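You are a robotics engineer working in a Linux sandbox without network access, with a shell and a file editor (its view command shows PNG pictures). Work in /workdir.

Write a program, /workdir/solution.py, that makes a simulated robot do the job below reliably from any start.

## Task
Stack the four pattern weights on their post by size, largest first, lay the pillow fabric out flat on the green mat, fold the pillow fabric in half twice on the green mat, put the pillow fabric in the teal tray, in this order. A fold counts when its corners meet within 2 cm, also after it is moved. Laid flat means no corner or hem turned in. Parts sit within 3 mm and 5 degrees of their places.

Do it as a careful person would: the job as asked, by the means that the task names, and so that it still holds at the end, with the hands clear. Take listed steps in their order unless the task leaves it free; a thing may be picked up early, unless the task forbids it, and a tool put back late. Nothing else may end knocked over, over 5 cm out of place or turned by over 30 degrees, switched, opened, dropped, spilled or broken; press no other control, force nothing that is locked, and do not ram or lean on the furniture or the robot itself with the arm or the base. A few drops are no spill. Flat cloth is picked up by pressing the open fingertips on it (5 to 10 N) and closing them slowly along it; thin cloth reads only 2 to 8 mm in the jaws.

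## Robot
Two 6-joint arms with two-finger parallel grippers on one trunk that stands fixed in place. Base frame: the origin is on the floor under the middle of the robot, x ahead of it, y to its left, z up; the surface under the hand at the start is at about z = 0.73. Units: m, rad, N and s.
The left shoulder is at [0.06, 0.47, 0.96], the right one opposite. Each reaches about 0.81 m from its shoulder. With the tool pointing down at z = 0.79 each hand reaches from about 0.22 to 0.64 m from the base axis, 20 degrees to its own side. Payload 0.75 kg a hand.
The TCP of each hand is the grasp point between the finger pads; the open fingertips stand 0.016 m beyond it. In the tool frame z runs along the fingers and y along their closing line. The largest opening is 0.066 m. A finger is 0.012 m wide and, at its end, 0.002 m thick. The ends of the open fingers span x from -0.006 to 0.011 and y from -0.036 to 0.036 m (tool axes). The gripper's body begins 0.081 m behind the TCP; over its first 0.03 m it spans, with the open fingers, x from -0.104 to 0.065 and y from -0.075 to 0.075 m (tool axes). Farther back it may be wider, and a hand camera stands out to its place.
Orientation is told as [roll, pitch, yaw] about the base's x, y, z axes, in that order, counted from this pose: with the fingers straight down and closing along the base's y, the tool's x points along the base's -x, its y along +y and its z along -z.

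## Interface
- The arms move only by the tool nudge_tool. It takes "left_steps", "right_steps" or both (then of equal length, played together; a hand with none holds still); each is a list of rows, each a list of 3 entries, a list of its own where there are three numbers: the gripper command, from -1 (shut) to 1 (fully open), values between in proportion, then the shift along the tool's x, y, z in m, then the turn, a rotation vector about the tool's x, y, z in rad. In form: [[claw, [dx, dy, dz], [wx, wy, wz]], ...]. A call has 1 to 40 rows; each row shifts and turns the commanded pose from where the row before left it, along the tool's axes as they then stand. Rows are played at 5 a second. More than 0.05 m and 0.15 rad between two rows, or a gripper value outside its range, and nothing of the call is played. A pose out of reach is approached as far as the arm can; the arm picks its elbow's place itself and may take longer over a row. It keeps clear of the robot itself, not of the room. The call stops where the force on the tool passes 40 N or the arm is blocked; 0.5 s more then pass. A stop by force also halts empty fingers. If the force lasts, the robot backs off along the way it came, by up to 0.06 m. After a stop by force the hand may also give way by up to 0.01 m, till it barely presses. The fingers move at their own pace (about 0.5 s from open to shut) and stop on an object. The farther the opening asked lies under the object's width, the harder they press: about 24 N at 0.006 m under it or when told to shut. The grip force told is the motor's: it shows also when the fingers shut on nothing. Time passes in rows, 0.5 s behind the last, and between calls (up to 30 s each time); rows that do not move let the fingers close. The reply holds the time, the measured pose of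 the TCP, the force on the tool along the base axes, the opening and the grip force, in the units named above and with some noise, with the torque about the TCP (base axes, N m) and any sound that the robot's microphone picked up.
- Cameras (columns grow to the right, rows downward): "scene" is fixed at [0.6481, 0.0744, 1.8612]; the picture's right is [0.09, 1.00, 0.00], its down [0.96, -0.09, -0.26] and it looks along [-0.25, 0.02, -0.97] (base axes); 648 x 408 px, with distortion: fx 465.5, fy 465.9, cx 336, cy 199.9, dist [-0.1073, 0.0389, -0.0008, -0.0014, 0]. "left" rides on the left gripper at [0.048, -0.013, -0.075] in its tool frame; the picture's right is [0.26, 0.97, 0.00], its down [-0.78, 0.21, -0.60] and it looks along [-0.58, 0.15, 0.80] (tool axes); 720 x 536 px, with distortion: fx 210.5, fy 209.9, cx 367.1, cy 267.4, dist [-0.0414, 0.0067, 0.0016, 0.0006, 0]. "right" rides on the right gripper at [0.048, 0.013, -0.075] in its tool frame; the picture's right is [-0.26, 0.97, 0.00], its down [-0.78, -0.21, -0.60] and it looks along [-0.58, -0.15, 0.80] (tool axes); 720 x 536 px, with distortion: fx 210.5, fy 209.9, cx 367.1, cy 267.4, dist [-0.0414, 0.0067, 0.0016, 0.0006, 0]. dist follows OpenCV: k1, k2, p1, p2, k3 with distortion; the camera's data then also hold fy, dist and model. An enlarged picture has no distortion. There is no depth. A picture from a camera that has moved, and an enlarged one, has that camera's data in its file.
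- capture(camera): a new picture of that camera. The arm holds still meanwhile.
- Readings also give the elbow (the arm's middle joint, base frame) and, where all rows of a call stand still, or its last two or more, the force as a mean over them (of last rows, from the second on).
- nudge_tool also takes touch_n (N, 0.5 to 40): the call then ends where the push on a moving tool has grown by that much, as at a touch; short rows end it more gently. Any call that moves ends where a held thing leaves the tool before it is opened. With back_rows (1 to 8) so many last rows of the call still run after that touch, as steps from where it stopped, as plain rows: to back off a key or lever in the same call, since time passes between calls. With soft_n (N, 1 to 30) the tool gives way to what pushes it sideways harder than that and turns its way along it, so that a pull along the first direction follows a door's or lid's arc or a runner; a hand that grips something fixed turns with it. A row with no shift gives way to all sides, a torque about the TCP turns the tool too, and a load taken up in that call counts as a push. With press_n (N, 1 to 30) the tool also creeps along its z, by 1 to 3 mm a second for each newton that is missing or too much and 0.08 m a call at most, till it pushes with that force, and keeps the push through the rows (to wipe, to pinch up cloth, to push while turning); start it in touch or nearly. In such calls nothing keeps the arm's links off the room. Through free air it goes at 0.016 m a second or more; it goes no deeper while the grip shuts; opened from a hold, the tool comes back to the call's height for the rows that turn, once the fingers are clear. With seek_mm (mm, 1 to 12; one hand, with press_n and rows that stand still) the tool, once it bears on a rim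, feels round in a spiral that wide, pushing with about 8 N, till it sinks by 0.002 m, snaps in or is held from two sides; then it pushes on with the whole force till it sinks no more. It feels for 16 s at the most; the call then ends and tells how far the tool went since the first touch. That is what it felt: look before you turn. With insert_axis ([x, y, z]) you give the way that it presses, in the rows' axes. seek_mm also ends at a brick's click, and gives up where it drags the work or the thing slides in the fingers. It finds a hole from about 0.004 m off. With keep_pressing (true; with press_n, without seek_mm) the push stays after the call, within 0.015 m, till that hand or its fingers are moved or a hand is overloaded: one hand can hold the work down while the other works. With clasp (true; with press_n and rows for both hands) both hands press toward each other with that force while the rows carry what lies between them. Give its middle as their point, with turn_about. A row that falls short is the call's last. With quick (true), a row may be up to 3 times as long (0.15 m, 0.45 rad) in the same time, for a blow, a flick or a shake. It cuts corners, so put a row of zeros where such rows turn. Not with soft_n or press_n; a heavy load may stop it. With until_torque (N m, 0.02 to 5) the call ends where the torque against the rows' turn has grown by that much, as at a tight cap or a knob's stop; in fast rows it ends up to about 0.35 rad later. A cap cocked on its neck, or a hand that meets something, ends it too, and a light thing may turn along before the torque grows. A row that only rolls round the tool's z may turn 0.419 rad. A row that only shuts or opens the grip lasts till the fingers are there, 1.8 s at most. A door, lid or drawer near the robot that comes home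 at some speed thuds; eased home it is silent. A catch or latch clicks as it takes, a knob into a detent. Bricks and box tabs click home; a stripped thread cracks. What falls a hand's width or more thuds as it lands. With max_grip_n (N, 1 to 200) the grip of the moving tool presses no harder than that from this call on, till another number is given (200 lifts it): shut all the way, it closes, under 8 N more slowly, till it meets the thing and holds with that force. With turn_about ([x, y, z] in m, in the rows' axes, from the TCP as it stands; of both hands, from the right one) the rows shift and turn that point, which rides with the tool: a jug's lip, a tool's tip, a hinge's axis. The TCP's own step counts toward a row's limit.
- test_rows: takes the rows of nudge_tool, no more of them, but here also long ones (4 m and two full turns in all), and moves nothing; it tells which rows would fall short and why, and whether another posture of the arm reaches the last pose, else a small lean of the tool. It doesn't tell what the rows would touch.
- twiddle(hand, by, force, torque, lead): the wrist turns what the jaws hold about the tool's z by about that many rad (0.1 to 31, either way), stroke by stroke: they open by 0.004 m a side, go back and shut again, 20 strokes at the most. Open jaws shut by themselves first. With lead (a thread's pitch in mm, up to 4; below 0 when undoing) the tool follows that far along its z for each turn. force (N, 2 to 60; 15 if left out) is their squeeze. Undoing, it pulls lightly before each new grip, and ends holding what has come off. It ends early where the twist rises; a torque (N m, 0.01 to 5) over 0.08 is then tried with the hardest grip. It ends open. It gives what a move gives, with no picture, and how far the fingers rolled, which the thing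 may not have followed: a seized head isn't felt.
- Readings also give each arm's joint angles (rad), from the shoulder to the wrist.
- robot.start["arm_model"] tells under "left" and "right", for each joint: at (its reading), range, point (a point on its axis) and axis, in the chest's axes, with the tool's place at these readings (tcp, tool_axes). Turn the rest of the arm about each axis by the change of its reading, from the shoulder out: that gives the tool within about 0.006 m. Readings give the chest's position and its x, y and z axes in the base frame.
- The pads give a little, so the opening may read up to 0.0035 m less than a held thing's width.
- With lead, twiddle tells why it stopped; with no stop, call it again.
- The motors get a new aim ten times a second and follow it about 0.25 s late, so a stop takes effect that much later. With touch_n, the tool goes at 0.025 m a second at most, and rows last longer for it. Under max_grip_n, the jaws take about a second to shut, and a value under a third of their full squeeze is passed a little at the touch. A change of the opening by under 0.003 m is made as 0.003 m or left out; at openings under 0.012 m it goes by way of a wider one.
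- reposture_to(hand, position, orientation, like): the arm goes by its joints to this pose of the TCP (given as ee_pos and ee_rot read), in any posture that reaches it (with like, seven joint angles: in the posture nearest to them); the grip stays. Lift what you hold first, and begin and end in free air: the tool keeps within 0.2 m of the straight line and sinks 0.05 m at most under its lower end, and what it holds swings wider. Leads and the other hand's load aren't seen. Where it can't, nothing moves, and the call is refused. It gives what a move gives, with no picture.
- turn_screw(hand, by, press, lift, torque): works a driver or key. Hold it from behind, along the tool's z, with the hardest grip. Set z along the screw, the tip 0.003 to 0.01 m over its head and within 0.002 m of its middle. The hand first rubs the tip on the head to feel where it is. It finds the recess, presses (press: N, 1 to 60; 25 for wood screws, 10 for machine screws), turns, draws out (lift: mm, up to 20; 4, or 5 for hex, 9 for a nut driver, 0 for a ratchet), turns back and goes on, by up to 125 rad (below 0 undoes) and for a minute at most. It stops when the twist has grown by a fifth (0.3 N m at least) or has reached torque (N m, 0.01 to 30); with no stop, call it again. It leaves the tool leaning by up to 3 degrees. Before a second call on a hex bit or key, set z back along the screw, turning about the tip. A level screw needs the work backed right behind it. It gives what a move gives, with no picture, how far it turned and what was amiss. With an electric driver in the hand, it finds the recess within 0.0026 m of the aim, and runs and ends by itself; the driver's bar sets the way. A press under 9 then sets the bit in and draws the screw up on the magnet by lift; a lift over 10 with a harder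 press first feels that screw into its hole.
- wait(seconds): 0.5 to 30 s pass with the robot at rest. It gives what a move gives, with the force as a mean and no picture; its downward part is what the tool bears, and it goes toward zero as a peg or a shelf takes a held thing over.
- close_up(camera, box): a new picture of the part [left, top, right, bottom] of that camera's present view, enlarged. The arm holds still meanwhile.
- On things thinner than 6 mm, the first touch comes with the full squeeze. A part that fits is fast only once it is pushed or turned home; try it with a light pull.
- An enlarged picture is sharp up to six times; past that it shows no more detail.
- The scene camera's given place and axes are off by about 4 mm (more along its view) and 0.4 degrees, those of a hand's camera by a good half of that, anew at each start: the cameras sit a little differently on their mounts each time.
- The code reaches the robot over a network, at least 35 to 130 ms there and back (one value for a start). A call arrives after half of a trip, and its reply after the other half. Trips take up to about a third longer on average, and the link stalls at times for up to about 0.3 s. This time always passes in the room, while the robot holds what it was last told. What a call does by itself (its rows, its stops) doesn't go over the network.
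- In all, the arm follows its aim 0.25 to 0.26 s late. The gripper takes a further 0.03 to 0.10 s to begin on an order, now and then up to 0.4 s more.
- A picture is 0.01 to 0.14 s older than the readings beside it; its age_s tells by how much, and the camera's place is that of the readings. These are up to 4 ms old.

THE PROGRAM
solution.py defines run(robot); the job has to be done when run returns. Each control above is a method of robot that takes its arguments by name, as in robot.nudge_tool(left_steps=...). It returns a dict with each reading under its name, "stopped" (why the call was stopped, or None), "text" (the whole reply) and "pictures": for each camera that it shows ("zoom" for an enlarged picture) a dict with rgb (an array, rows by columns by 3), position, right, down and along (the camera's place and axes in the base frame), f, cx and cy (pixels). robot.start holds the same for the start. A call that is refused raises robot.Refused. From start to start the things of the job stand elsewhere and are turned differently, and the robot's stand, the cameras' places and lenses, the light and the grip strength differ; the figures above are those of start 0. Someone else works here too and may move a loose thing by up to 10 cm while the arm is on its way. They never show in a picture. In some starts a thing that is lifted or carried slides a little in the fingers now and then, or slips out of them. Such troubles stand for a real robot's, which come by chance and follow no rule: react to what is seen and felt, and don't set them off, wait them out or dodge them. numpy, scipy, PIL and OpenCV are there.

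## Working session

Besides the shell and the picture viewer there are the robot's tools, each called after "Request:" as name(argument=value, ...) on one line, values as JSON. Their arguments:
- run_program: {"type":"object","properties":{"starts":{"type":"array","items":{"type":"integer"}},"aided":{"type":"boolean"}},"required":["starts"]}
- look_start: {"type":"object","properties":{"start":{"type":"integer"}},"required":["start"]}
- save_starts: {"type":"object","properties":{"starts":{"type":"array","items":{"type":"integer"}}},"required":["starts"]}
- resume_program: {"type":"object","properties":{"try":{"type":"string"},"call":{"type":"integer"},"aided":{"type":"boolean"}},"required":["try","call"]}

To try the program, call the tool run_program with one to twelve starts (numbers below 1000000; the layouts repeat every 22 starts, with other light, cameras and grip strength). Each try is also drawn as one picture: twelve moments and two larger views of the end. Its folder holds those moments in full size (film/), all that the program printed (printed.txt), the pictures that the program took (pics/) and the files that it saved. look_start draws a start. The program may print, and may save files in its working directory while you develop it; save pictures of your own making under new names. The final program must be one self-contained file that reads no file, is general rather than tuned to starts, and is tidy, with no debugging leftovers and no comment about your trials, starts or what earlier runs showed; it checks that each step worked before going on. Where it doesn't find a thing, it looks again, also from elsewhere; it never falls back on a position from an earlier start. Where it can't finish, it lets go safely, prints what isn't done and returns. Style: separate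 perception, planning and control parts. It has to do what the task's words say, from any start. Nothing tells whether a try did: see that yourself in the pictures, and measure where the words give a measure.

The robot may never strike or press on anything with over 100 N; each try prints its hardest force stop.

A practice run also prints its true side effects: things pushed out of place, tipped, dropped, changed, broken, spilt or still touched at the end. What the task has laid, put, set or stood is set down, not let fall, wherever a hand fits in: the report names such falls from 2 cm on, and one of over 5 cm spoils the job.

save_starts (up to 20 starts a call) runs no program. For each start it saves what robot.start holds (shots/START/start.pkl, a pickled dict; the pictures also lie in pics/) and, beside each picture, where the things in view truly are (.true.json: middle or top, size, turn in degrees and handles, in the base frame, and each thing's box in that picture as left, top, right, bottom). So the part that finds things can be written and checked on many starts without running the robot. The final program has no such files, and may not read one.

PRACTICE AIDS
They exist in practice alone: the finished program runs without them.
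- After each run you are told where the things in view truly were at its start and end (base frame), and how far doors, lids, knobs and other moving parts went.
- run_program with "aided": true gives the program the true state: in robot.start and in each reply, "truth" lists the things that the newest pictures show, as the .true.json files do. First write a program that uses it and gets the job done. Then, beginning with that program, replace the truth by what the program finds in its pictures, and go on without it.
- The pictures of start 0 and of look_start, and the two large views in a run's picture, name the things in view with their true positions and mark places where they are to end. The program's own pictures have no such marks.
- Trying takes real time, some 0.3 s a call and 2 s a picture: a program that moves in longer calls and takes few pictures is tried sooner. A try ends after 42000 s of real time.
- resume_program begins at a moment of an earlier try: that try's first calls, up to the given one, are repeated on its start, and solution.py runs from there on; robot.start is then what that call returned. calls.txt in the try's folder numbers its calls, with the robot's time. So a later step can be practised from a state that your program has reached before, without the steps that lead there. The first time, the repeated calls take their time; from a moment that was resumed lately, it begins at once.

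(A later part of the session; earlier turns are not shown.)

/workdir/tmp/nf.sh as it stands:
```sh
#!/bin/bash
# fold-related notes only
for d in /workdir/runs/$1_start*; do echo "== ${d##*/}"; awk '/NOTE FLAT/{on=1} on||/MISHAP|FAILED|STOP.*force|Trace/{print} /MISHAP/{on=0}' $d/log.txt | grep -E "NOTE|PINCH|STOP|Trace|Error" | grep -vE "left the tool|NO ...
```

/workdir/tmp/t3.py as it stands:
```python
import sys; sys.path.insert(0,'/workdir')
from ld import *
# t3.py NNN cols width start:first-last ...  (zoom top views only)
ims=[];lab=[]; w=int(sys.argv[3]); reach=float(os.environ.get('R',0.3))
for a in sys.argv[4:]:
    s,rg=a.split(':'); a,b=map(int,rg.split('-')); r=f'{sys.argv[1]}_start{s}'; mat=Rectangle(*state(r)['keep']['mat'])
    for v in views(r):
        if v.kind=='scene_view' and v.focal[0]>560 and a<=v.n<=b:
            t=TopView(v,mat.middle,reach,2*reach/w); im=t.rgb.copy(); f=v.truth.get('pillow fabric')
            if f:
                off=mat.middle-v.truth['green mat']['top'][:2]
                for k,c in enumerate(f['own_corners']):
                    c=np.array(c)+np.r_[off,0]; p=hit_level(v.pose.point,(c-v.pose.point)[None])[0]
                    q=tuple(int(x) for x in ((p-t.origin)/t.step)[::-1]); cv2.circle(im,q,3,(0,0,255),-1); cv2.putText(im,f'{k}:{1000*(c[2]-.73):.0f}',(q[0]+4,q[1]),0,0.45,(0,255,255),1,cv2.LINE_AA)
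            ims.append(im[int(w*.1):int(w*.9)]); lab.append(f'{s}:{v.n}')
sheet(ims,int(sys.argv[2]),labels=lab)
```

```bash
cd /workdir; for d in $(ls -d runs/154_start* | sort -t t -k3 -n); do echo "== ${d##*/}"; grep -E "NOTE (FLAT|MISHAP|FAILED|DONE)|force on the tool|Traceback" $d/log.txt | sed -E 's/^\[([0-9]+) ([0-9]+)s [0-9]+r\] */\1:\2s /; s/NOTE //; s/MISHAP //; s/stopped in row.*limit/F/; s/FLAT [0-9]+/FLAT/' | cut -c1-60 | tr '\n' '|'; echo; done; python3 tmp/kink.py 154 | sed -E 's/flat z //; s/hems//' 
```

```text
== 154_start91
219:266s FLAT -1.0|343:462s DONE 462|
== 154_start92
214:256s FLAT -1.0|378:504s the fabric's corners have parted in the tray|511:686s FLAT -1.0|643:882s the fabric's corners do not meet|896:1259s FLAT 1.0|1050:1496s DONE 1496|
== 154_start93
359:531s FLAT 1.0|495:749s the fabric's corners do not meet|1004:1547s the fabric does not lie flat|1216:1859s FLAT 1.0|1275:1956s the strip's end has fallen beyond the other one|1279:1959s FAILED time|
== 154_start94
230:290s FLAT -1.0|403:548s DONE 548|
== 154_start95
231:315s FLAT -1.0|361:536s DONE 536|
== 154_start96
277:337s FLAT -1.0|577:777s the fabric's corners have parted in the tray|675:896s no corner of the fabric hangs free|706:938s no corner of the fabric hangs free|952:1284s FLAT 1.0|1085:1485s the fabric's corners do not meet|1234:1678s no corner of the fabric hangs free|1365:1864s FAILED time|
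== 154_start98
224:269s FLAT -1.0|257:330s >> nudge_tool ['F at 42 N (the readings are from af|257:330s STOP F at 42 N (the readings are from after the sto|270:344s >> nudge_tool ['F at 40 N (the readings are from af|270:344s STOP F at 40 N (the readings are from after the sto|283:357s >> nudge_tool ['F at 43 N (the readings are from af|283:357s STOP F at 43 N (the readings are from after the sto|288:362s >> nudge_tool ['F at 50 N (the readings are from af|288:362s STOP F at 50 N (the readings are from after the sto|296:371s >> nudge_tool ['F at 41 N (the readings are from af|296:371s STOP F at 41 N (the readings are from after the sto|303:378s the jaws get no clean hold of all layers|421:558s FLAT -1.0|440:588s the fabric's corners do not meet|613:826s no corner of the fabric hangs free|853:1174s FLAT 1.0|890:1235s >> nudge_tool ['F at 42 N (the readings are from a|890:1235s STOP F at 42 N (the readings are from after the st|939:1302s the packet's corners do not lie open on each other|1148:1616s the fabric shows no long hem|1305:1848s FAILED time|
== 154_start99
236:286s FLAT -1.0|391:533s the fabric's corners have parted in the tray|619:838s no corner of the fabric hangs free|888:1241s the fabric shows no long hem|1181:1678s a corner has slipped out|1309:1872s FAILED time|
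== 154_start166
688:917s the fabric does not lie flat|1192:1646s the fabric shows no long hem|1297:1807s FAILED time|
== 154_start168
202:251s FLAT -1.0|273:376s the packet's corners do not lie open on each other|467:667s FLAT 1.0|537:787s the packet's corners do not lie open on each other|564:820s no corner of the fabric hangs free|773:1130s the fabric shows no long hem|1047:1524s the fabric shows no long hem|1249:1844s FAILED time|
== 154_start171
321:425s the fabric shows no long hem|617:854s the fabric shows no long hem|793:1106s no corner of the fabric hangs free|1140:1597s FLAT -1.0|1274:1797s the fabric's corners do not meet|1286:1812s FAILED time|
== 154_start174
203:253s FLAT -1.0|386:544s the fabric's corners have parted in the tray|498:714s FLAT -1.0|630:918s the fabric's corners do not meet|1083:1535s no corner of the fabric hangs free|1282:1818s FAILED time|
154 91 219 R c1 hid [  1,  1] out [  2,  1]  [436,437] | hid [ 10,  5] z [  1,  1] out [ 10,  4] z [  1,  1]
154 92 214 R c1 hid [  1,  1] out [  6,  1]  [428,437] | hid [ 11,  3] z [  1,  1] out [  8,  6] z [  1,  1]
154 92 511 R c3 hid [  2,  2] out [  1,  1]  [433,435] | hid [ 28, 15] z [  1,  1] out [  8,  5] z [  3,  4]
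154 92 896 L c3 hid [ 10,  1] out [  4,  2]  [427,435] | hid [  9, -3] z [  1,  1] out [ 12,  1] z [  1,  4]
154 93 359 L c3 hid [  1,  1] out [  4,  8]  [430,430] | hid [  8,  3] z [  1,  1] out [ 13, -1] z [  1, 12]
154 93 1216 L c3 hid [  2,  7] out [  1, 13]  [431,421] | hid [  8, -0] z [  4,  7] out [ 14,  5] z [  2, 13]
154 94 230 R c1 hid [  1,  1] out [  2,  1]  [426,435] | hid [ 14,  3] z [  5,  7] out [ 10,  4] z [  1,  3]
154 95 231 R c1 hid [  1,  1] out [  3,  1]  [429,434] | hid [ 10,  9] z [  1,  1] out [  9,  0] z [  1,  4]
154 96 277 R c1 hid [  1,  2] out [  4,  1]  [433,434] | hid [  8, 15] z [  1,  1] out [  6,  5] z [  1,  1]
154 96 952 L c1 hid [ 11,  1] out [  2, 22]  [428,423] | hid [  7,  0] z [  1,  1] out [ 23,  0] z [  3, 23]
154 98 224 R c1 hid [  1,  1] out [  2,  1]  [438,440] | hid [ 11,  5] z [  1,  1] out [ 11,  4] z [  6,  7]
154 98 853 L c3 hid [  1,  3] out [  1, 16]  [428,427] | hid [ 29, 22] z [  1, 14] out [ 12,  3] z [  5, 16]
154 99 236 R c1 hid [  1,  1] out [  3,  1]  [433,440] | hid [ 10,  6] z [  1,  1] out [  7,  5] z [  3,  2]
154 68 202 R c1 hid [  1,  1] out [  3,  1]  [430,436] | hid [ 12,  4] z [  1,  1] out [ 11,  4] z [  1,  1]
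154 68 467 L c1 hid [  5,  1] out [  6,  1]  [426,431] | hid [  5,  3] z [  1,  1] out [  4,  5] z [  1,  5]
154 71 1140 R c3 hid [ 10,  1] out [  1, 15]  [429,424] | hid [ 43, 30] z [  0,  1] out [ 19, -2] z [  5, 15]
154 74 203 R c1 hid [  1,  1] out [  7,  1]  [432,435] | hid [ 10,  3] z [  1,  1] out [ 10,  5] z [  1,  1]
154 74 498 R c3 hid [  1,  6] out [  1,  1]  [428,429] | hid [ 27, 23] z [  1, 16] out [ 15,  9] z [  1,  1]
```

```bash
cd /workdir && bash tmp/nf.sh 154 | sed -E 's/\|[0-9]+ ruck[^|]*//g; s/\|[0-9]+ fit ([0-9.]+)[^|]*/|f\1/g; s/\|axis[^|]*//g; s/\|size[^|]*//g; s/\|[0-9]+ FOLD\[-?[0-9]+,-?[0-9]+,-?[0-9]+\]\[[^|]*//g' | awk '/^==/{print; next} {n=split($0,a,"MISHAP"); print a[1]}' | cut -c1-1900
```

```text
== 154_start166
688 
== 154_start168
202 FLAT 251 -1.0|Pl21|Pr21|ends [[0.97, 19.0, 10.0], [0.96, 9.0, 10.0]]|227 right 0-3[-11,4,0]1-2[-11,5,0]|near [-11,4,0]|Pl37|Pr27|end [509,-13]|[-40,8,49] [-49,3,18]|[-94,19,39] [-98,20,41]|[-108,10,9] [-113,7,3]|258 FOLD[121,[-60,2,5],[54,0,1],[62,-8,1],[-56,6,10]]|258 beyond [[-5,3],[-4,1],[-4,1]] [[116,5],[3,8],[-5,0],[113,9]]|269 FOLD[124,[-4,61,4],[5,-53,1],[-2,-63,1],[0,56,7]]|273 
== 154_start171
321 
== 154_start174
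203 FLAT 253 -1.0|Pl19|Pr22|ends [[0.98, 17.0, 10.0], [0.99, 9.0, 10.0]]|228 right 0-3[-8,4,0]1-2[-10,3,0]|near [-8,4,0]|Pl35|Pr27|end [500,-6]|[-40,4,51] [-53,-4,19]|[-38,1,63] [-70,-5,20]|[12,-4,2] [-23,-8,21]|259 FOLD[27,[-13,-5,16],[-2,4,1],[6,0,1],[10,1,3]]|259 beyond [[-5,3],[-3,1],[-2,0]] [[17,-4],[6,5],[-2,1],[-6,2]]|269 FOLD[26,[-8,12,16],[4,3,1],[1,-6,1],[2,-9,3]]|f0.92|273 gap 25 [19,-8,10] true 27 [[22,-9,16],[12,2,1],[3,-2,1],[0,-1,3]]|284 FOLD[18,[-2,0,17],[4,6,1],[0,-2,1],[0,-4,3]]|f0.94|288 gap 18 [4,2,19] true 18 [[3,0,17],[9,7,1],[1,2,1],[0,2,3]]|301 FOLD[13,[-3,-1,9],[4,7,1],[0,-2,1],[0,-3,3]]|f0.94|305 gap 11 [2,-2,11] true 13 [[3,-3,9],[9,5,1],[1,0,1],[0,0,3]]|Pl78|319 FOLD[13,[-5,3,10],[4,4,1],[2,-5,1],[-1,-2,3]]|f0.95|323 gap 12 [7,-5,9] true 14 [[9,-7,10],[9,2,1],[0,-2,1],[4,-4,3]]|334 FOLD[12,[-5,2,9],[4,4,1],[2,-4,1],[-1,-2,3]]|f0.94|338 gap 14 [7,-6,11] true 12 [[8,-7,9],[9,2,1],[0,-2,1],[4,-4,3]]|348 FOLD[14,[-7,4,4],[5,4,1],[3,-6,1],[-1,-2,3]]|f0.93|352 gap 16 [12,-9,7] true 14 [[12,-9,4],[9,3,1],[0,-2,1],[4,-5,3]]|363 FOLD[12,[-6,0,6],[4,5,1],[2,-3,2],[-2,-1,3]]|f0.94|367 gap 12 [5,-8,9] true 12 [[5,-8,6],[7,3,1],[0,-1,2],[3,-5,3]]|Pl41|382 FOLD[33,[-11,12,12],[12,-12,5],[7,-14,6],[-9,12,5]]|in 3|f0.95|386 gap 34 [28,-17,8] true 34 [[29,-16,12],[3,5,5],[1,0,6],[28,-14,5]]|386 
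== 154_start91
219 FLAT 266 -1.0|Pl2|Pr2|ends [[0.98, 17.0, 11.0], [0.99, 9.0, 10.0]]|244 right 0-3[-10,3,0]1-2[-10,3,0]|near [-10,3,0]|252 ease left 23.3|Pl45|Pr25|end [499,9]|[-46,10,46] [-54,2,19]|[-90,15,36] [-73,6,18]|[15,-1,1] [-21,1,18]|276 FOLD[33,[-18,2,15],[-2,2,1],[7,-4,2],[13,0,2]]|276 beyond [[-5,4],[-4,2],[1,-1]] [[25,2],[9,3],[0,-2],[-6,2]]|287 FOLD[29,[-3,15,13],[2,3,1],[-2,-6,2],[2,-12,2]]|f0.96|291 gap 28 [26,-5,11] true 30 [[27,-6,13],[15,-1,1],[6,-5,2],[0,-1,2]]|302 FOLD[20,[3,-6,12],[1,10,1],[-4,0,2],[-1,-4,3]]|f0.97|306 gap 16 [1,2,11] true 20 [[3,0,12],[19,-3,1],[9,-7,2],[4,-4,3]]|319 FOLD[17,[4,-8,1],[3,8,1],[-3,4,1],[-3,-4,1]]|f0.95|323 gap 9 [-1,-1,1] true 17 [[-1,-1,1],[16,-3,1],[11,-9,1],[4,-8,1]]|Pl35|339 FOLD[5,[-1,1,8],[3,2,5],[-1,-1,5],[-1,-2,6]]|in 6|f0.95|343 gap 7 [3,0,11] true 6 [[3,-1,8],[4,3,5],[1,-1,5],[0,-1,6]]|343 DONE 462|
== 154_start92
214 FLAT 256 -1.0|Pl2|Pr2|ends [[0.97, 19.0, 10.0], [0.97, 9.0, 10.0]]|239 right 0-3[-7,5,0]1-2[-11,2,0]|near [-7,5,0]|Pl42|Pr25|end [503,-11]|[-49,5,23] [-46,6,33]|[-64,9,19] [-71,-3,27]|[-9,0,15] [-22,-7,12]|269 FOLD[35,[-18,-4,12],[3,4,1],[15,0,1],[0,0,12]]|269 beyond [[-2,2],[-1,0],[0,-1]] [[31,-7],[10,2],[-2,-1],[13,-1]]|280 FOLD[34,[-7,16,12],[4,-2,1],[3,-15,1],[0,1,12]]|f0.89|284 gap 36 [32,-10,13] true 34 [[31,-8,12],[13,1,1],[0,-1,1],[16,-3,12]]|296 FOLD[13,[-2,-2,9],[2,6,1],[0,-7,1],[-2,2,7]]|f0.96|300 gap 13 [5,-3,12] true 13 [[5,-3,9],[12,2,1],[-1,-1,1],[9,-2,7]]|310 FOLD[12,[-3,-1,8],[5,5,1],[3,-7,1],[-4,3,4]]|f0.84|314 gap 15 [7,-10,5] true 13 [[6,-7,8],[12,1,1],[0,-2,1],[10,-8,4]]|326 FOLD[15,[-4,-2,10],[6,6,1],[4,-8,1],[-5,4,3]]|f0.9|330 gap 17 [5,-11,12] true 15 [[6,-10,10],[12,1,1],[-1,-2,1],[11,-10,3]]|Pl45|346 FOLD[26,[-11,6,14],[12,-3,5],[7,-9,5],[-9,6,5]]|in 3|f0.95|350 gap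 27 [16,-19,16] true 26 [[16,-17,14],[6,5,5],[0,0,5],[16,-15,5]]|360 FOLD[24,[-10,6,5],[13,-2,5],[8,-10,5],[-10,6,5]]|in 7|f0.96|364 gap 26 [16,-21,4] true 25 [[17,-18,5],[7,4,5],[0,-1,5],[16,-18,5]]|374 FOLD[26,[-10,7,7],[14,-3,5],[8,-9,5],[-10,6,5]]|in 8|f0.96|378 gap 26 [16,-21,3] true 26 [[16,-18,7],[6,5,5],[0,-1,5],[15,-18,5]]|378 
== 154_start93
359 FLAT 531 1.0|Pl19|Pr19|ends [[0.89, 8.0, 10.0], [0.98, 17.0, 11.0]]|384 left 0-3[9,3,0]1-2[12,-2,11]|near [-12,2,-11]|Pl24|Pr31|end [519,16]|[-44,1,46] [-55,6,19]|[-39,-2,55] [-65,0,35]|[12,-5,1] [-11,5,17]|415 FOLD[23,[8,0,1],[8,-5,2],[-12,5,12],[-4,1,1]]|415 beyond [[-11,7],[-10,6],[-8,5]] [[-11,5],[-10,10],[9,1],[2,4]]|426 FOLD[23,[2,-8,1],[-4,-8,2],[2,12,13],[0,4,1]]|f0.95|430 gap 28 [22,-3,18] true 23 [[-1,0,1],[1,5,2],[19,-3,13],[12,1,1]]|442 FOLD[21,[2,-8,1],[-3,-7,2],[0,7,16],[0,7,1]]|f0.95|446 gap 21 [14,-2,18] true 21 [[-1,-1,1],[0,4,2],[14,0,16],[14,0,1]]|458 FOLD[19,[2,-7,1],[-3,-6,2],[1,6,16],[0,8,1]]|f0.95|462 gap 21 [14,-2,17] true 20 [[0,-1,1],[1,4,2],[13,-1,16],[15,0,1]]|474 FOLD[19,[2,-7,1],[-3,-6,2],[1,6,16],[0,8,1]]|f0.95|478 gap 23 [15,-2,19] true 20 [[-1,-1,1],[1,4,2],[12,-1,16],[14,0,1]]|491 FOLD[19,[2,-7,1],[-3,-6,2],[1,6,16],[0,8,1]]|f0.95|495 gap 22 [14,-1,19] true 20 [[-1,0,1],[0,5,2],[12,0,16],[14,1,1]]|495 
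== 154_start94
230 FLAT 290 -1.0|Pl21|Pr2|ends [[0.97, 19.0, 11.0], [0.98, 9.0, 10.0]]|258 right 0-3[-9,3,-2]1-2[-13,4,-2]|near [-9,3,-2]|Pl38|Pr22|end [506,-10]|[-39,12,43] [-50,1,13]|[-38,4,55] [-55,3,29]|[17,1,1] [-6,0,16]|289 FOLD[22,[-8,0,13],[-7,1,2],[4,-4,3],[11,2,2]]|289 beyond [[-7,9],[-1,2],[-1,2]] [[11,5],[10,6],[-1,1],[-8,8]]|300 FOLD[21,[0,8,13],[1,6,2],[-4,-4,3],[2,-10,3]]|f0.95|304 gap 24 [19,-3,15] true 22 [[18,-7,13],[16,-5,2],[5,-9,3],[-1,-3,3]]|315 FOLD[21,[3,-6,14],[1,11,1],[-4,0,2],[0,-6,2]]|f0.95|319 gap 19 [4,3,17] true 21 [[2,0,14],[19,-3,1],[7,-7,2],[2,-3,2]]|330 FOLD[17,[3,-7,6],[0,10,1],[-4,1,1],[0,-4,1]]|f0.94|334 gap 13 [1,0,8] true 18 [[0,-1,6],[17,-5,1],[7,-8,1],[3,-4,1]]|Pl97|350 FOLD[12,[2,-2,9],[1,8,1],[-3,-2,2],[1,-4,3]]|f0.95|354 gap 13 [2,2,13] true 13 [[1,0,9],[11,-1,1],[2,-5,2],[0,-1,3]]|365 FOLD[11,[1,-3,5],[2,8,1],[-3,-1,2],[0,-3,2]]|f0.92|369 gap 8 [1,0,7] true 12 [[0,-1,5],[11,0,1],[2,-5,2],[0,-2,2]]|Pl38|385 FOLD[15,[-4,2,18],[4,2,5],[2,-6,7],[-2,2,6]]|in 10|f0.95|389 gap 17 [10,-8,17] true 16 [[9,-8,18],[9,1,5],[0,-2,7],[9,-5,6]]|399 FOLD[12,[-6,1,11],[6,3,5],[2,-6,7],[-2,2,6]]|in 9|f0.95|403 gap 14 [8,-8,12] true 13 [[7,-10,11],[10,1,5],[1,-3,7],[8,-6,6]]|403 DONE 548|
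== 154_start95
231 FLAT 315 -1.0|Pl2|Pr2|ends [[0.97, 18.0, 11.0], [0.98, 9.0, 10.0]]|256 right 0-3[-9,-2,-4]1-2[-10,10,0]|near [-9,-2,-4]|Pl8|Pr24|Pl24|end [504,3]|[-43,-9,31] [-143,57,29]|[-77,7,15] [-148,47,14]|[-1,-11,12] [-147,49,17]|298 FOLD[166,[-113,43,18],[33,-8,1],[41,-18,1],[38,-18,6]]|298 beyond [[2,0],[3,-2],[4,-3]] [[157,57],[11,7],[3,-3],[6,-3]]|309 FOLD[169,[42,116,12],[-7,-34,1],[-17,-43,1],[-18,-39,7]]|f0.91|313 gap 12 [4,-2,12] true 170 [[160,56,12],[9,8,1],[0,-1,1],[4,-2,7]]|323 FOLD[166,[42,111,12],[-6,-37,1],[-16,-45,1],[-18,-30,2]]|f0.83|327 gap 5 [-1,-1,5] true 167 [[156,56,12],[8,8,1],[0,-2,1],[15,-4,2]]|Pl4|343 FOLD[16,[-6,4,12],[8,-2,5],[2,-6,5],[-4,2,6]]|in 13|f0.93|347 gap 15 [12,-9,9] true 17 [[10,-8,12],[6,6,5],[1,1,5],[8,-6,6]]|357 FOLD[17,[-8,6,8],[8,-2,5],[2,-6,5],[-4,2,6]]|in 13|f0.93|361 gap 16 [9,-11,9] true 18 [[11,-10,8],[6,6,5],[1,1,5],[7,-6,6]]|361 DONE 536|
== 154_start96
277 FLAT 337 -1.0|Pl22|Pr19|ends [[0.97, 15.0, 11.0], [0.96, 8.0, 9.0]]|302 right 0-3[-5,5,0]1-2[-7,15,0]|near [-5,5,0]|310 ease left 21.5|Pl81|Pr44|Pl19|Pl22|end [527,-25]|[-55,-17,26] [-55,-14,20]|[-71,-10,42] [-72,-9,33]|[-13,-25,12] [-25,-21,15]|354 FOLD[30,[-12,-6,12],[6,16,2],[10,-3,5],[-4,-8,10]]|354 beyond [[-2,4],[-1,2],[13,-6]] [[21,-5],[4,19],[0,0],[12,-6]]|365 FOLD[40,[-15,16,11],[19,-4,2],[1,-12,5],[-6,0,10]]|f0.94|369 gap 36 [32,-11,11] true 41 [[33,-11,11],[5,17,2],[1,-2,5],[16,-6,10]]|380 FOLD[29,[-8,2,15],[18,2,2],[-2,-4,4],[-8,1,4]]|f0.95|384 gap 14 [6,-6,12] true 29 [[8,-6,15],[3,19,2],[1,-1,4],[7,-6,4]]|395 FOLD[29,[-8,4,13],[18,1,2],[-2,-5,4],[-8,0,5]]|f0.94|399 gap 18 [10,-7,14] true 29 [[11,-6,13],[3,20,2],[1,-1,4],[7,-7,5]]|410 FOLD[29,[-8,4,16],[18,2,2],[-2,-4,4],[-8,0,4]]|f0.93|414 gap 16 [7,-6,14] true 30 [[10,-6,16],[4,20,2],[1,-1,4],[6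,-6,4]]|Pl92|428 FOLD[30,[-8,5,15],[19,1,2],[-2,-5,4],[-8,0,5]]|f0.93|432 gap 17 [8,-7,14] true 30 [[12,-6,15],[3,20,2],[1,-2,4],[7,-7,5]]|443 FOLD[29,[-8,3,15],[18,2,2],[-2,-4,4],[-8,0,4]]|f0.93|447 gap 11 [6,-6,9] true 29 [[9,-6,15],[4,20,2],[1,-2,4],[7,-7,4]]|453 PINCHED left 0.01|462 FOLD[31,[-9,6,15],[19,0,2],[-1,-6,4],[-8,0,6]]|f0.92|466 gap 13 [9,-7,7] true 31 [[13,-7,15],[2,20,2],[1,-1,4],[7,-7,6]]|477 FOLD[28,[-8,3,14],[18,2,2],[-2,-5,3],[-8,-1,5]]|f0.94|481 gap 17 [8,-6,15] true 29 [[10,-6,14],[3,19,2],[1,-2,3],[6,-7,5]]|492 FOLD[29,[-8,2,15],[18,2,2],[-2,-4,4],[-8,-1,3]]|f0.94|496 gap 16 [5,-5,15] true 29 [[8,-5,15],[3,20,2],[1,-2,4],[6,-7,3]]|506 FOLD[29,[-8,2,14],[19,2,2],[-3,-4,3],[-8,-1,5]]|f0.93|510 gap 10 [5,-6,8] true 30 [[8,-6,14],[3,21,2],[1,-2,3],[5,-6,5]]|Pl59|524 FOLD[34,[-10,9,15],[20,-2,2],[-1,-8,4],[-8,1,7]]|f0.93|528 gap 26 [19,-6,18] true 34 [[20,-7,15],[3,20,2],[1,-2,4],[12,-7,7]]|539 FOLD[31,[-9,1,13],[20,1,2],[-2,-4,4],[-8,1,2]]|f0.95|543 gap 15 [5,-9,12] true 31 [[8,-9,13],[3,1
== 154_start98
224 FLAT 269 -1.0|Pl21|Pr21|ends [[0.97, 18.0, 11.0], [0.98, 9.0, 10.0]]|249 right 0-3[-9,4,-3]1-2[-11,5,-1]|near [-9,4,-3]|257 STOP (right hand): F 42 N |Pl46|Pr27|268 ease right 21.8|270 STOP (right hand): F 40 N |Pl42|Pr11|281 ease right 22.6|283 STOP (right hand): F 43 N |Pl44|Pr97|288 STOP (right hand): F 50 N |296 STOP (right hand): F 41 N |Pl47|Pr23|303 
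== 154_start99
236 FLAT 286 -1.0|Pl19|Pr21|ends [[0.98, 18.0, 10.0], [1.0, 8.0, 10.0]]|261 right 0-3[-6,3,0]1-2[-11,6,0]|near [-6,3,0]|Pl32|Pr29|end [511,2]|[-45,-9,30] [-48,-10,22]|[-75,-9,18] [-74,-13,11]|[3,-9,10] [-18,-13,15]|291 FOLD[20,[-9,-8,6],[-2,8,1],[8,3,1],[3,-2,2]]|291 beyond [[0,1],[4,-4],[5,-5]] [[17,-11],[9,5],[0,0],[5,-5]]|302 FOLD[20,[-10,7,6],[8,4,1],[4,-7,1],[-2,-4,2]]|f0.79|306 gap 20 [15,-10,9] true 20 [[16,-12,6],[10,5,1],[0,-1,1],[4,-6,2]]|318 FOLD[15,[-5,-2,6],[6,7,1],[3,-4,2],[-3,-1,2]]|f0.87|322 gap 13 [4,-6,11] true 15 [[3,-7,6],[9,6,1],[-1,0,2],[3,-5,2]]|332 FOLD[15,[-3,-4,5],[6,8,1],[2,-3,2],[-4,0,2]]|f0.92|336 gap 9 [1,-1,10] true 16 [[0,0,5],[9,12,1],[-1,5,2],[4,0,2]]|Pl76|352 FOLD[15,[-6,-1,6],[6,7,1],[3,-4,2],[-4,-1,2]]|f0.93|356 gap 14 [6,-8,11] true 15 [[5,-8,6],[9,6,1],[-1,0,2],[4,-6,2]]|368 FOLD[14,[-5,-1,5],[7,6,1],[3,-4,2],[-4,-2,2]]|f0.92|372 gap 13 [6,-8,10] true 14 [[5,-7,5],[8,6,1],[-1,-1,2],[4,-7,2]]|Pl4|387 FOLD[40,[-16,12,9],[18,-11,7],[12,-15,9],[-14,13,6]]|in 5|f0.93|391 gap 36 [26,-23,16] true 40 [[25,-22,9],[-3,7,7],[-6,1,9],[26,-21,6]]|391 
```

```bash
cd /workdir && for d in runs/13[6-9]* runs/14[0-8]*; do echo $d $(stat -c '%y' $d/log.txt | cut -c9-19) $(tail -1 $d/log.txt); done | tail -16; for d in runs/154*; do echo $d $(stat -c '%y' $d/log.txt | cut -c9-19) $(tail -1 $d/log.txt); done; nproc; cat tmp/nt.sh; for s in 166 171 93; do echo == $s; grep -E "NOTE|PINCHED" runs/154_start$s/log.txt | awk '{c=substr($1,2)+0; if (c<700) print}' | sed -E 's/^\[([0-9]+) [0-9]+s [0-9]+r\] */\1 /; s/NOTE //; s/PINCHED (.)[a-z]+ 0.00/P\1/' | cut -c1-70 | tr '\n' '|' | cut -c1-3000; echo; done
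```

```text
runs/137_start23 02 00:18:00 [138 184s 500r] end
runs/138_start23 02 00:21:29 [134 184s 141r] end
runs/139_start23 02 00:25:56 [149 220s 242r] end
runs/140_start22 02 02:10:40 [272 355s 1648r] end
runs/141_start22 02 02:23:02 [223 293s 245r] end
runs/142_start22 02 02:35:29 [258 361s 591r] end
runs/143_start22 02 02:43:54 [235 337s 417r] end
runs/144_start22 02 02:51:17 [227 304s 315r] end
runs/145_start22 02 03:01:33 [254 361s 495r] end
runs/146_start22 02 03:14:16 [252 337s 617r] end
runs/147_start22 02 03:21:23 [194 269s 68r] end
runs/148_start22 02 03:29:51 [244 347s 418r] end
runs/154_start166 03 00:11:11 [1297 1807s 4097r] end
runs/154_start168 03 00:22:11 [1249 1844s 4726r] end
runs/154_start171 03 00:17:21 [1286 1812s 4436r] end
runs/154_start174 03 00:12:14 [1282 1818s 4129r] end
runs/154_start91 02 23:18:48 [343 462s 955r] end
runs/154_start92 02 23:59:04 [1050 1496s 3370r] end
runs/154_start93 03 00:17:24 [1279 1959s 4469r] end
runs/154_start94 02 23:22:38 [403 548s 1184r] end
runs/154_start95 02 23:21:52 [361 536s 1141r] end
runs/154_start96 03 00:14:36 [1365 1864s 4277r] end
runs/154_start98 03 00:21:13 [1305 1848s 4672r] end
runs/154_start99 03 00:24:02 [1309 1872s 4840r] end
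2
#!/bin/bash
for d in /workdir/runs/$1_start*; do echo "== ${d##*/}"; grep -E "NOTE|PINCH|STOP|GAPS|Trace|Error$2" $d/log.txt | sed -E 's/^\[([0-9]+) [0-9]+s [0-9]+r\] */\1 /; s/NOTE //; s/stopped in row [0-9]+ //; s/; the commanded.*//; s/the held thing left the tool/LT/; s/PINCHED (.)[a-z]+ /P\1/' | cut -c1-150 | tr '\n' '|'; echo; done
== 166
62 stack 1.5 0.74|84 stack 0.4 0.83|106 stack 0.2 0.70|128 stack 0.8 0.80|128 W ['[1,0,21]', '[0,0,35]', '[0,0,49]', '[1,0,63]']|137 Pl22|150 tip [352,302,173,207][1,5,2]|150 -37|159 tip [351,301,171,207][2,6,2]|159 -32|163 Pr17|169 330 l3:153 r0:22 r c1:3|180 Pl22|189 dis 143 c3:106 c2:1|203 tip [405,4,286,513][27,-8,15]|203 -17|207 Pr17|213 479 l1:10 r3:29 l c0:1|223 Pr24|230 dis 0 c3:3 c2:2|241 ooox 11 7|241 rub 3 True|253 oooo 20 2|253 stretch 0 3|263 oooo 11 -2|263 stretch 1 3|274 oooo 15 -1|274 stretch 0 2|284 oooo 11 6|284 relay -1|290 Pr22|298 Pl23|304 dis 0 c3:3 c2:3|319 oooo 9 0|319 stretch 1 3|330 oooo 17 2|330 stretch 0 3|340 oooo 8 -1|340 stretch 1 2|351 oooo 10 -1|351 relay 1|358 Pr22|366 Pl23|372 dis 0 c0:3 c1:3|386 oooo 7 21|386 stretch 1 3|397 oooo 14 22|397 stretch 0 3|407 oooo 7 18|407 stretch 1 2|418 oooo 9 19|418 relay -1|425 Pr2|435 Pl24|441 dis 0 c3:3 c2:3|452 oooo 8 6|452 stretch 1 3|463 oooo 17 9|463 stretch 0 3|473 oooo 8 6|473 stretch 1 2|484 oooo 10 6|484 relay 1|491 Pr23|500 Pl22|508 dis 0 c0:3 c1:4|519 ooxo 6 24|519 relay -1|526 Pr25|536 Pl23|542 dis 0 c3:3 c2:2|553 oooo 11 9|553 stretch 1 3|563 oooo 14 10|563 stretch 0 3|573 oooo 8 8|573 stretch 1 2|584 oooo 10 9|590 Pr22|604 tip [28,328,455,228][-11,5,3]|604 -61|615 tip [3,345,469,247][5,12,13]|615 -22|619 Pl17|626 437 l2:30 r0:42 l c3:1|637 Pr22|646 dis 0 c0:3 c1:2|658 ooox 21 8|658 relay 1|664 Pr24|672 Pl22|678 dis 0 c3:3 c2:2|688 MISHAP the fabric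 does not lie flat|692 ooxo 8 19|692 rub 2 True|

== 171
62 stack 0.3 0.76|84 stack 0.1 0.82|106 stack 0.6 0.71|128 stack 0.7 0.83|128 W ['[-1,0,21]', '[0,0,35]', '[0,0,49]', '[-1,0,63]']|137 Pl2|150 tip [315,271,156,214][-7,6,7]|150 44|159 tip [315,264,149,210][-14,10,23]|159 36|163 Pr17|169 281 l2:158 r1:22 r c3:117|180 Pl24|190 dis 250 c2:154 c3:57|204 tip [36,-18,268,241][43,116,-49]|204 43|213 tip [30,-16,274,250][116,116,-55]|213 39|222 tip [13,335,472,261][-84,18,83]|222 85|231 tip [38,328,454,248][-16,-1,11]|231 83|235 Pl17|241 428 l2:30 r0:39 l None|256 tip [476,272,11,345][-12,-1,4]|256 31|260 Pr17|266 460 l2:30 r0:28 r None|281 tip [21,383,474,209][16,-6,0]|281 82|290 tip [21,377,477,199][5,-5,0]|290 19|294 Pl14|300 461 l2:17 r0:28 r c1:30|311 Pl37|318 dis 60 c0:32 c2:34|321 MISHAP the fabric shows no long hem|336 Pr24|348 tip [166,416,402,53][-23,-5,1]|348 -79|357 tip [157,415,385,49]None|366 tip [179,419,389,51][60,-11,-5]|366 -86|375 tip [162,418,405,52][3,-22,0]|375 88|379 Pl2|385 405 l1:45 r3:41 l c0:1|395 Pr24|402 dis 120 c3:3 c1:95|416 tip [10,375,336,141][-39,10,-28]|416 83|425 tip [15,374,351,137][-48,-2,-34]|425 -67|434 tip [20,374,353,131][-40,6,-38]|434 -73|443 tip [6,379,366,142][-33,-29,-45]|443 -38|447 Pl2|453 407 l1:92 r0:18 l c3:2|463 Pr2|470 dis 181 c0:1 c2:32|484 tip [252,463,372,11][92,8,-2]|484 70|493 tip [236,445,366,13][2,1,1]|493 42|502 tip [222,435,355,5][1,0,2]|502 27|507 PINCHED left 0.0|520 tip [266,469,376,5][4,1,0]|520 89|524 PINCHED left 0.0|535 tip [238,450,370,12][-4,3,3]|535 42|539 Pl14|545 432 l1:25 r3:19 l c0:3|556 Pr24|565 dis 82 c3:8 c1:36|579 tip [26,365,417,232][70,-22,-24]|579 -53|588 tip [16,366,438,239][159,-6,-12]|588 34|592 PINCHED left 0.0|603 tip [22,362,459,236][3,5,2]|603 -45|607 Pl17|613 438 l2:28 r0:27 l None|617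 MISHAP the fabric shows no long hem|633 Pl34|645 tip [435,202,3,302][-7,2,1]|645 32|654 tip [438,200,1,299][-3,5,8]|654 30|658 Pr17|664 413 l2:20 r0:33 r None|679 tip [27,338,445,181][7,-1,2]|679 -4|683 Pl17|689 424 l2:33 r0:32 l None|

== 93
62 stack 0.5 0.76|84 stack 0.8 0.83|106 stack 0.4 0.73|128 stack 0.5 0.85|128 W ['[-1,-1,21]', '[0,-1,35]', '[0,0,49]', '[-1,-1,63]']|137 Pl24|150 tip [347,294,183,204][-6,-6,24]|150 25|154 Pr17|160 306 l2:140 r0:41 r c2:104|171 Pl24|180 dis 64 c3:2 c2:18|194 tip [421,114,119,407][-31,9,12]|194 -87|203 tip [426,120,118,424][9,-3,0]|203 -85|212 tip [420,101,121,408][-3,-8,1]|212 22|216 Pr17|222 399 l1:114 r0:26 r None|237 tip [24,358,457,209][-10,2,2]|237 2|241 Pl19|247 442 l2:24 r0:26 l c3:3|258 Pr19|267 dis 60 c0:2 c2:59|281 tip [253,451,370,17][19,-1,-1]|281 -84|290 tip [240,463,382,12][-19,22,0]|290 -48|299 tip [233,441,365,15]None|308 tip [241,446,368,16][62,16,-2]|308 85|312 Pl19|318 441 l1:38 r3:19 r c2:2|329 Pl19|338 dis 0 c0:2 c1:2|349 oooo 6 23|349 stretch 0 2|359 oooo 9 23|359 FLAT 531 1.0|359 P |362 axis 0.81 0 0.04|363 axis 0.82 0 0.04|366 Pl19|367 Pr19|378 FOLD[41,-432,-11][37,-437,0]|378 size [16,11] 1.031|378 ends [[0.89, 8.0, 10.0], [0.98, 17.0, 11.0]]|384 left 0-3[9,3,0]1-2[12,-2,11]|388 FOLD[417,-6,-11][420,-11,0]|388 size [12,9] 1.01|389 near [-12,2,-11]|394 Pl24|395 Pr31|399 end [519,16]|401 [-44,1,46] [-55,6,19]|403 [-39,-2,55] [-65,0,35]|405 [12,-5,1] [-11,5,17]|415 FOLD[23,[8,0,1],[8,-5,2],[-12,5,12],[-4,1,1]]|415 size [11,10] 1.044|415 beyond [[-11,7],[-10,6],[-8,5]] [[-11,5],[-10,10],[9,1],[2,4]]|426 FOLD[23,[2,-8,1],[-4,-8,2],[2,12,13],[0,4,1]]|426 size [12,9] 1.044|430 ruck [0.84, 15.0, -5.0, 0.0]|430 fit 0.95 [ 7.9 -0.2  0.2  0.5]|430 gap 28 [22,-3,18] true 23 [[-1,0,1],[1,5,2],[19,-3,13],[12,1,1]]|442 FOLD[21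,[2,-8,1],[-3,-7,2],[0,7,16],[0,7,1]]|442 size [11,12] 1.037|446 ruck [0.78, 9.0, -1.0, 0.0]|446 fit 0.95 [ 7.9 -0.1  0.4  0.1]|446 gap 21 [14,-2,18] true 21 [[-1,-1,1],[0,4,2],[14,0,16],[14,0,1]]|458 FOLD[19,[2,-7,1],[-3,-6,2],[1,6,16],[0,8,1]]|458 size [11,12] 1.037|462 ruck [0.78, 7.0, -1.0, 0.0]|462 fit 0.95 [ 7.1 -0.1  0.3  0.3]|462 gap 21 [14,-2,17] true 20 [[0,-1,1],[1,4,2],[13,-1,16],[15,0,1]]|474 FOLD[19,[2,-7,1],[-3,-6,2],[1,6,16],[0,8,1]]|474 size [11,11] 1.036|478 ruck [0.79, 8.0, -2.0, 0.0]|478 fit 0.95 [ 5.7 -0.1  0.2  0.5]|478 gap 23 [15,-2,19] true 20 [[-1,-1,1],[1,4,2],[12,-1,16],[14,0,1]]|491 FOLD[19,[2,-7,1],[-3,-6,2],[1,6,16],[0,8,1]]|491 size [11,11] 1.037|495 ruck [0.79, 8.0, -1.0, 0.0]|495 fit 0.95 [6.3 0.  0.2 0.3]|495 gap 22 [14,-1,19] true 20 [[-1,0,1],[0,5,2],[12,0,16],[14,1,1]]|495 MISHAP the fabric's corners do not meet|507 Pl19|520 tip [395,233,41,298][0,-3,2]|520 27|524 Pr14|530 375 l2:88 r0:19 r c2:114|540 Pl26|547 dis 266 c3:23 c2:122|561 tip [18,361,471,212][11,-5,0]|561 -86|570 tip [-2,394,503,236][3,-7,0]|570 -86|579 tip [14,359,477,214]None|588 tip [11,373,483,216][-8,-2,2]|588 37|592 Pl17|598 470 l2:25 r0:16 r c1:46|609 Pl24|618 dis 60 c3:36 c2:8|630 xxoo 16 -29|630 relay -1|636 Pr34|644 Pl24|650 dis 100 c3:49 c2:2|661 xxxx 6 1|661 relay -1|669 Pr22|679 Pl22|685 dis 0 c3:4 c2:2|696 xooo 8 19|696 rub 0 True|
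```

```bash
cd /workdir && grep -E "GAPS|NOTE (o|x|str|relay|rub)|seen " runs/154_start166/log.txt | awk '{c=substr($1,2)+0; if (c>235&&c<600) print}' | sed -E 's/^\[([0-9]+) [0-9]+s [0-9]+r\] */\1 /; s/NOTE //; s/Rectangle.*size=array//; s/, yaw.*//' | tr '\n' '|' | cut -c1-2600; R=0.3 python3 tmp/t3.py 154 5 384 166:241-352
```

```text
241 seen 0.1344 ([0.3285, 0.4453])|241 GAPS [402, 305, 438, 308, 547, 490]|241 ooox 11 7|241 rub 3 True|253 seen 0.1296 ([0.3331, 0.435 ])|253 GAPS [397, 306, 435, 311, 535, 499]|253 oooo 20 2|253 stretch 0 3|263 seen 0.135 ([0.3303, 0.4428])|263 GAPS [416, 306, 435, 311, 543, 507]|263 oooo 11 -2|263 stretch 1 3|274 seen 0.1309 ([0.3214, 0.4407])|274 GAPS [407, 308, 434, 306, 525, 516]|274 oooo 15 -1|274 stretch 0 2|284 seen 0.1341 ([0.324 , 0.4399])|284 GAPS [415, 310, 435, 308, 537, 514]|284 oooo 11 6|284 relay -1|304 seen 0.123 ([0.3326, 0.4346])|319 seen 0.1352 ([0.3281, 0.4412])|319 GAPS [417, 306, 435, 310, 540, 511]|319 oooo 9 0|319 stretch 1 3|330 seen 0.1299 ([0.3204, 0.4418])|330 GAPS [403, 305, 432, 307, 519, 516]|330 oooo 17 2|330 stretch 0 3|340 seen 0.1321 ([0.3199, 0.4377])|340 GAPS [418, 306, 423, 306, 527, 514]|340 oooo 8 -1|340 stretch 1 2|351 seen 0.1332 ([0.3209, 0.4436])|351 GAPS [416, 305, 434, 305, 530, 515]|351 oooo 10 -1|351 relay 1|372 seen 0.1228 ([0.3241, 0.4412])|386 seen 0.1342 ([0.3242, 0.4414])|386 GAPS [419, 308, 430, 299, 536, 507]|386 oooo 7 21|386 stretch 1 3|397 seen 0.1299 ([0.3195, 0.4375])|397 GAPS [408, 304, 423, 307, 518, 514]|397 oooo 14 22|397 stretch 0 3|407 seen 0.1317 ([0.3195, 0.4364])|407 GAPS [419, 307, 415, 307, 523, 512]|407 oooo 7 18|407 stretch 1 2|418 seen 0.133 ([0.3208, 0.4402])|418 GAPS [416, 305, 426, 307, 527, 514]|418 oooo 9 19|418 relay -1|441 seen 0.1228 ([0.3305, 0.4359])|452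 seen 0.1346 ([0.327 , 0.4414])|452 GAPS [414, 303, 429, 309, 536, 506]|452 oooo 8 6|452 stretch 1 3|463 seen 0.1283 ([0.3191, 0.4388])|463 GAPS [403, 305, 425, 307, 513, 515]|463 oooo 17 9|463 stretch 0 3|473 seen 0.1309 ([0.3177, 0.4365])|473 GAPS [418, 307, 416, 305, 520, 514]|473 oooo 8 6|473 stretch 1 2|484 seen 0.1325 ([0.3203, 0.4402])|484 GAPS [415, 306, 428, 307, 527, 515]|484 oooo 10 6|484 relay 1|508 seen 0.1232 ([0.3236, 0.439 ])|519 seen 0.1295 ([0.3197, 0.4378])|519 GAPS [416, 287, 375, 304, 484, 502]|519 ooxo 6 24|519 relay -1|542 seen 0.1229 ([0.3331, 0.4352])|553 seen 0.135 ([0.327 , 0.4437])|553 GAPS [416, 309, 430, 306, 541, 503]|553 oooo 11 9|553 stretch 1 3|563 seen 0.1305 ([0.3202, 0.44  ])|563 GAPS [408, 306, 428, 306, 525, 511]|563 oooo 14 10|563 stretch 0 3|573 seen 0.1321 ([0.319, 0.438])|573 GAPS [414, 306, 420, 305, 527, 508]|573 oooo 8 8|573 stretch 1 2|584 seen 0.1328 ([0.3207, 0.4414])|584 GAPS [410, 305, 430, 304, 529, 508]|584 oooo 10 9|
```

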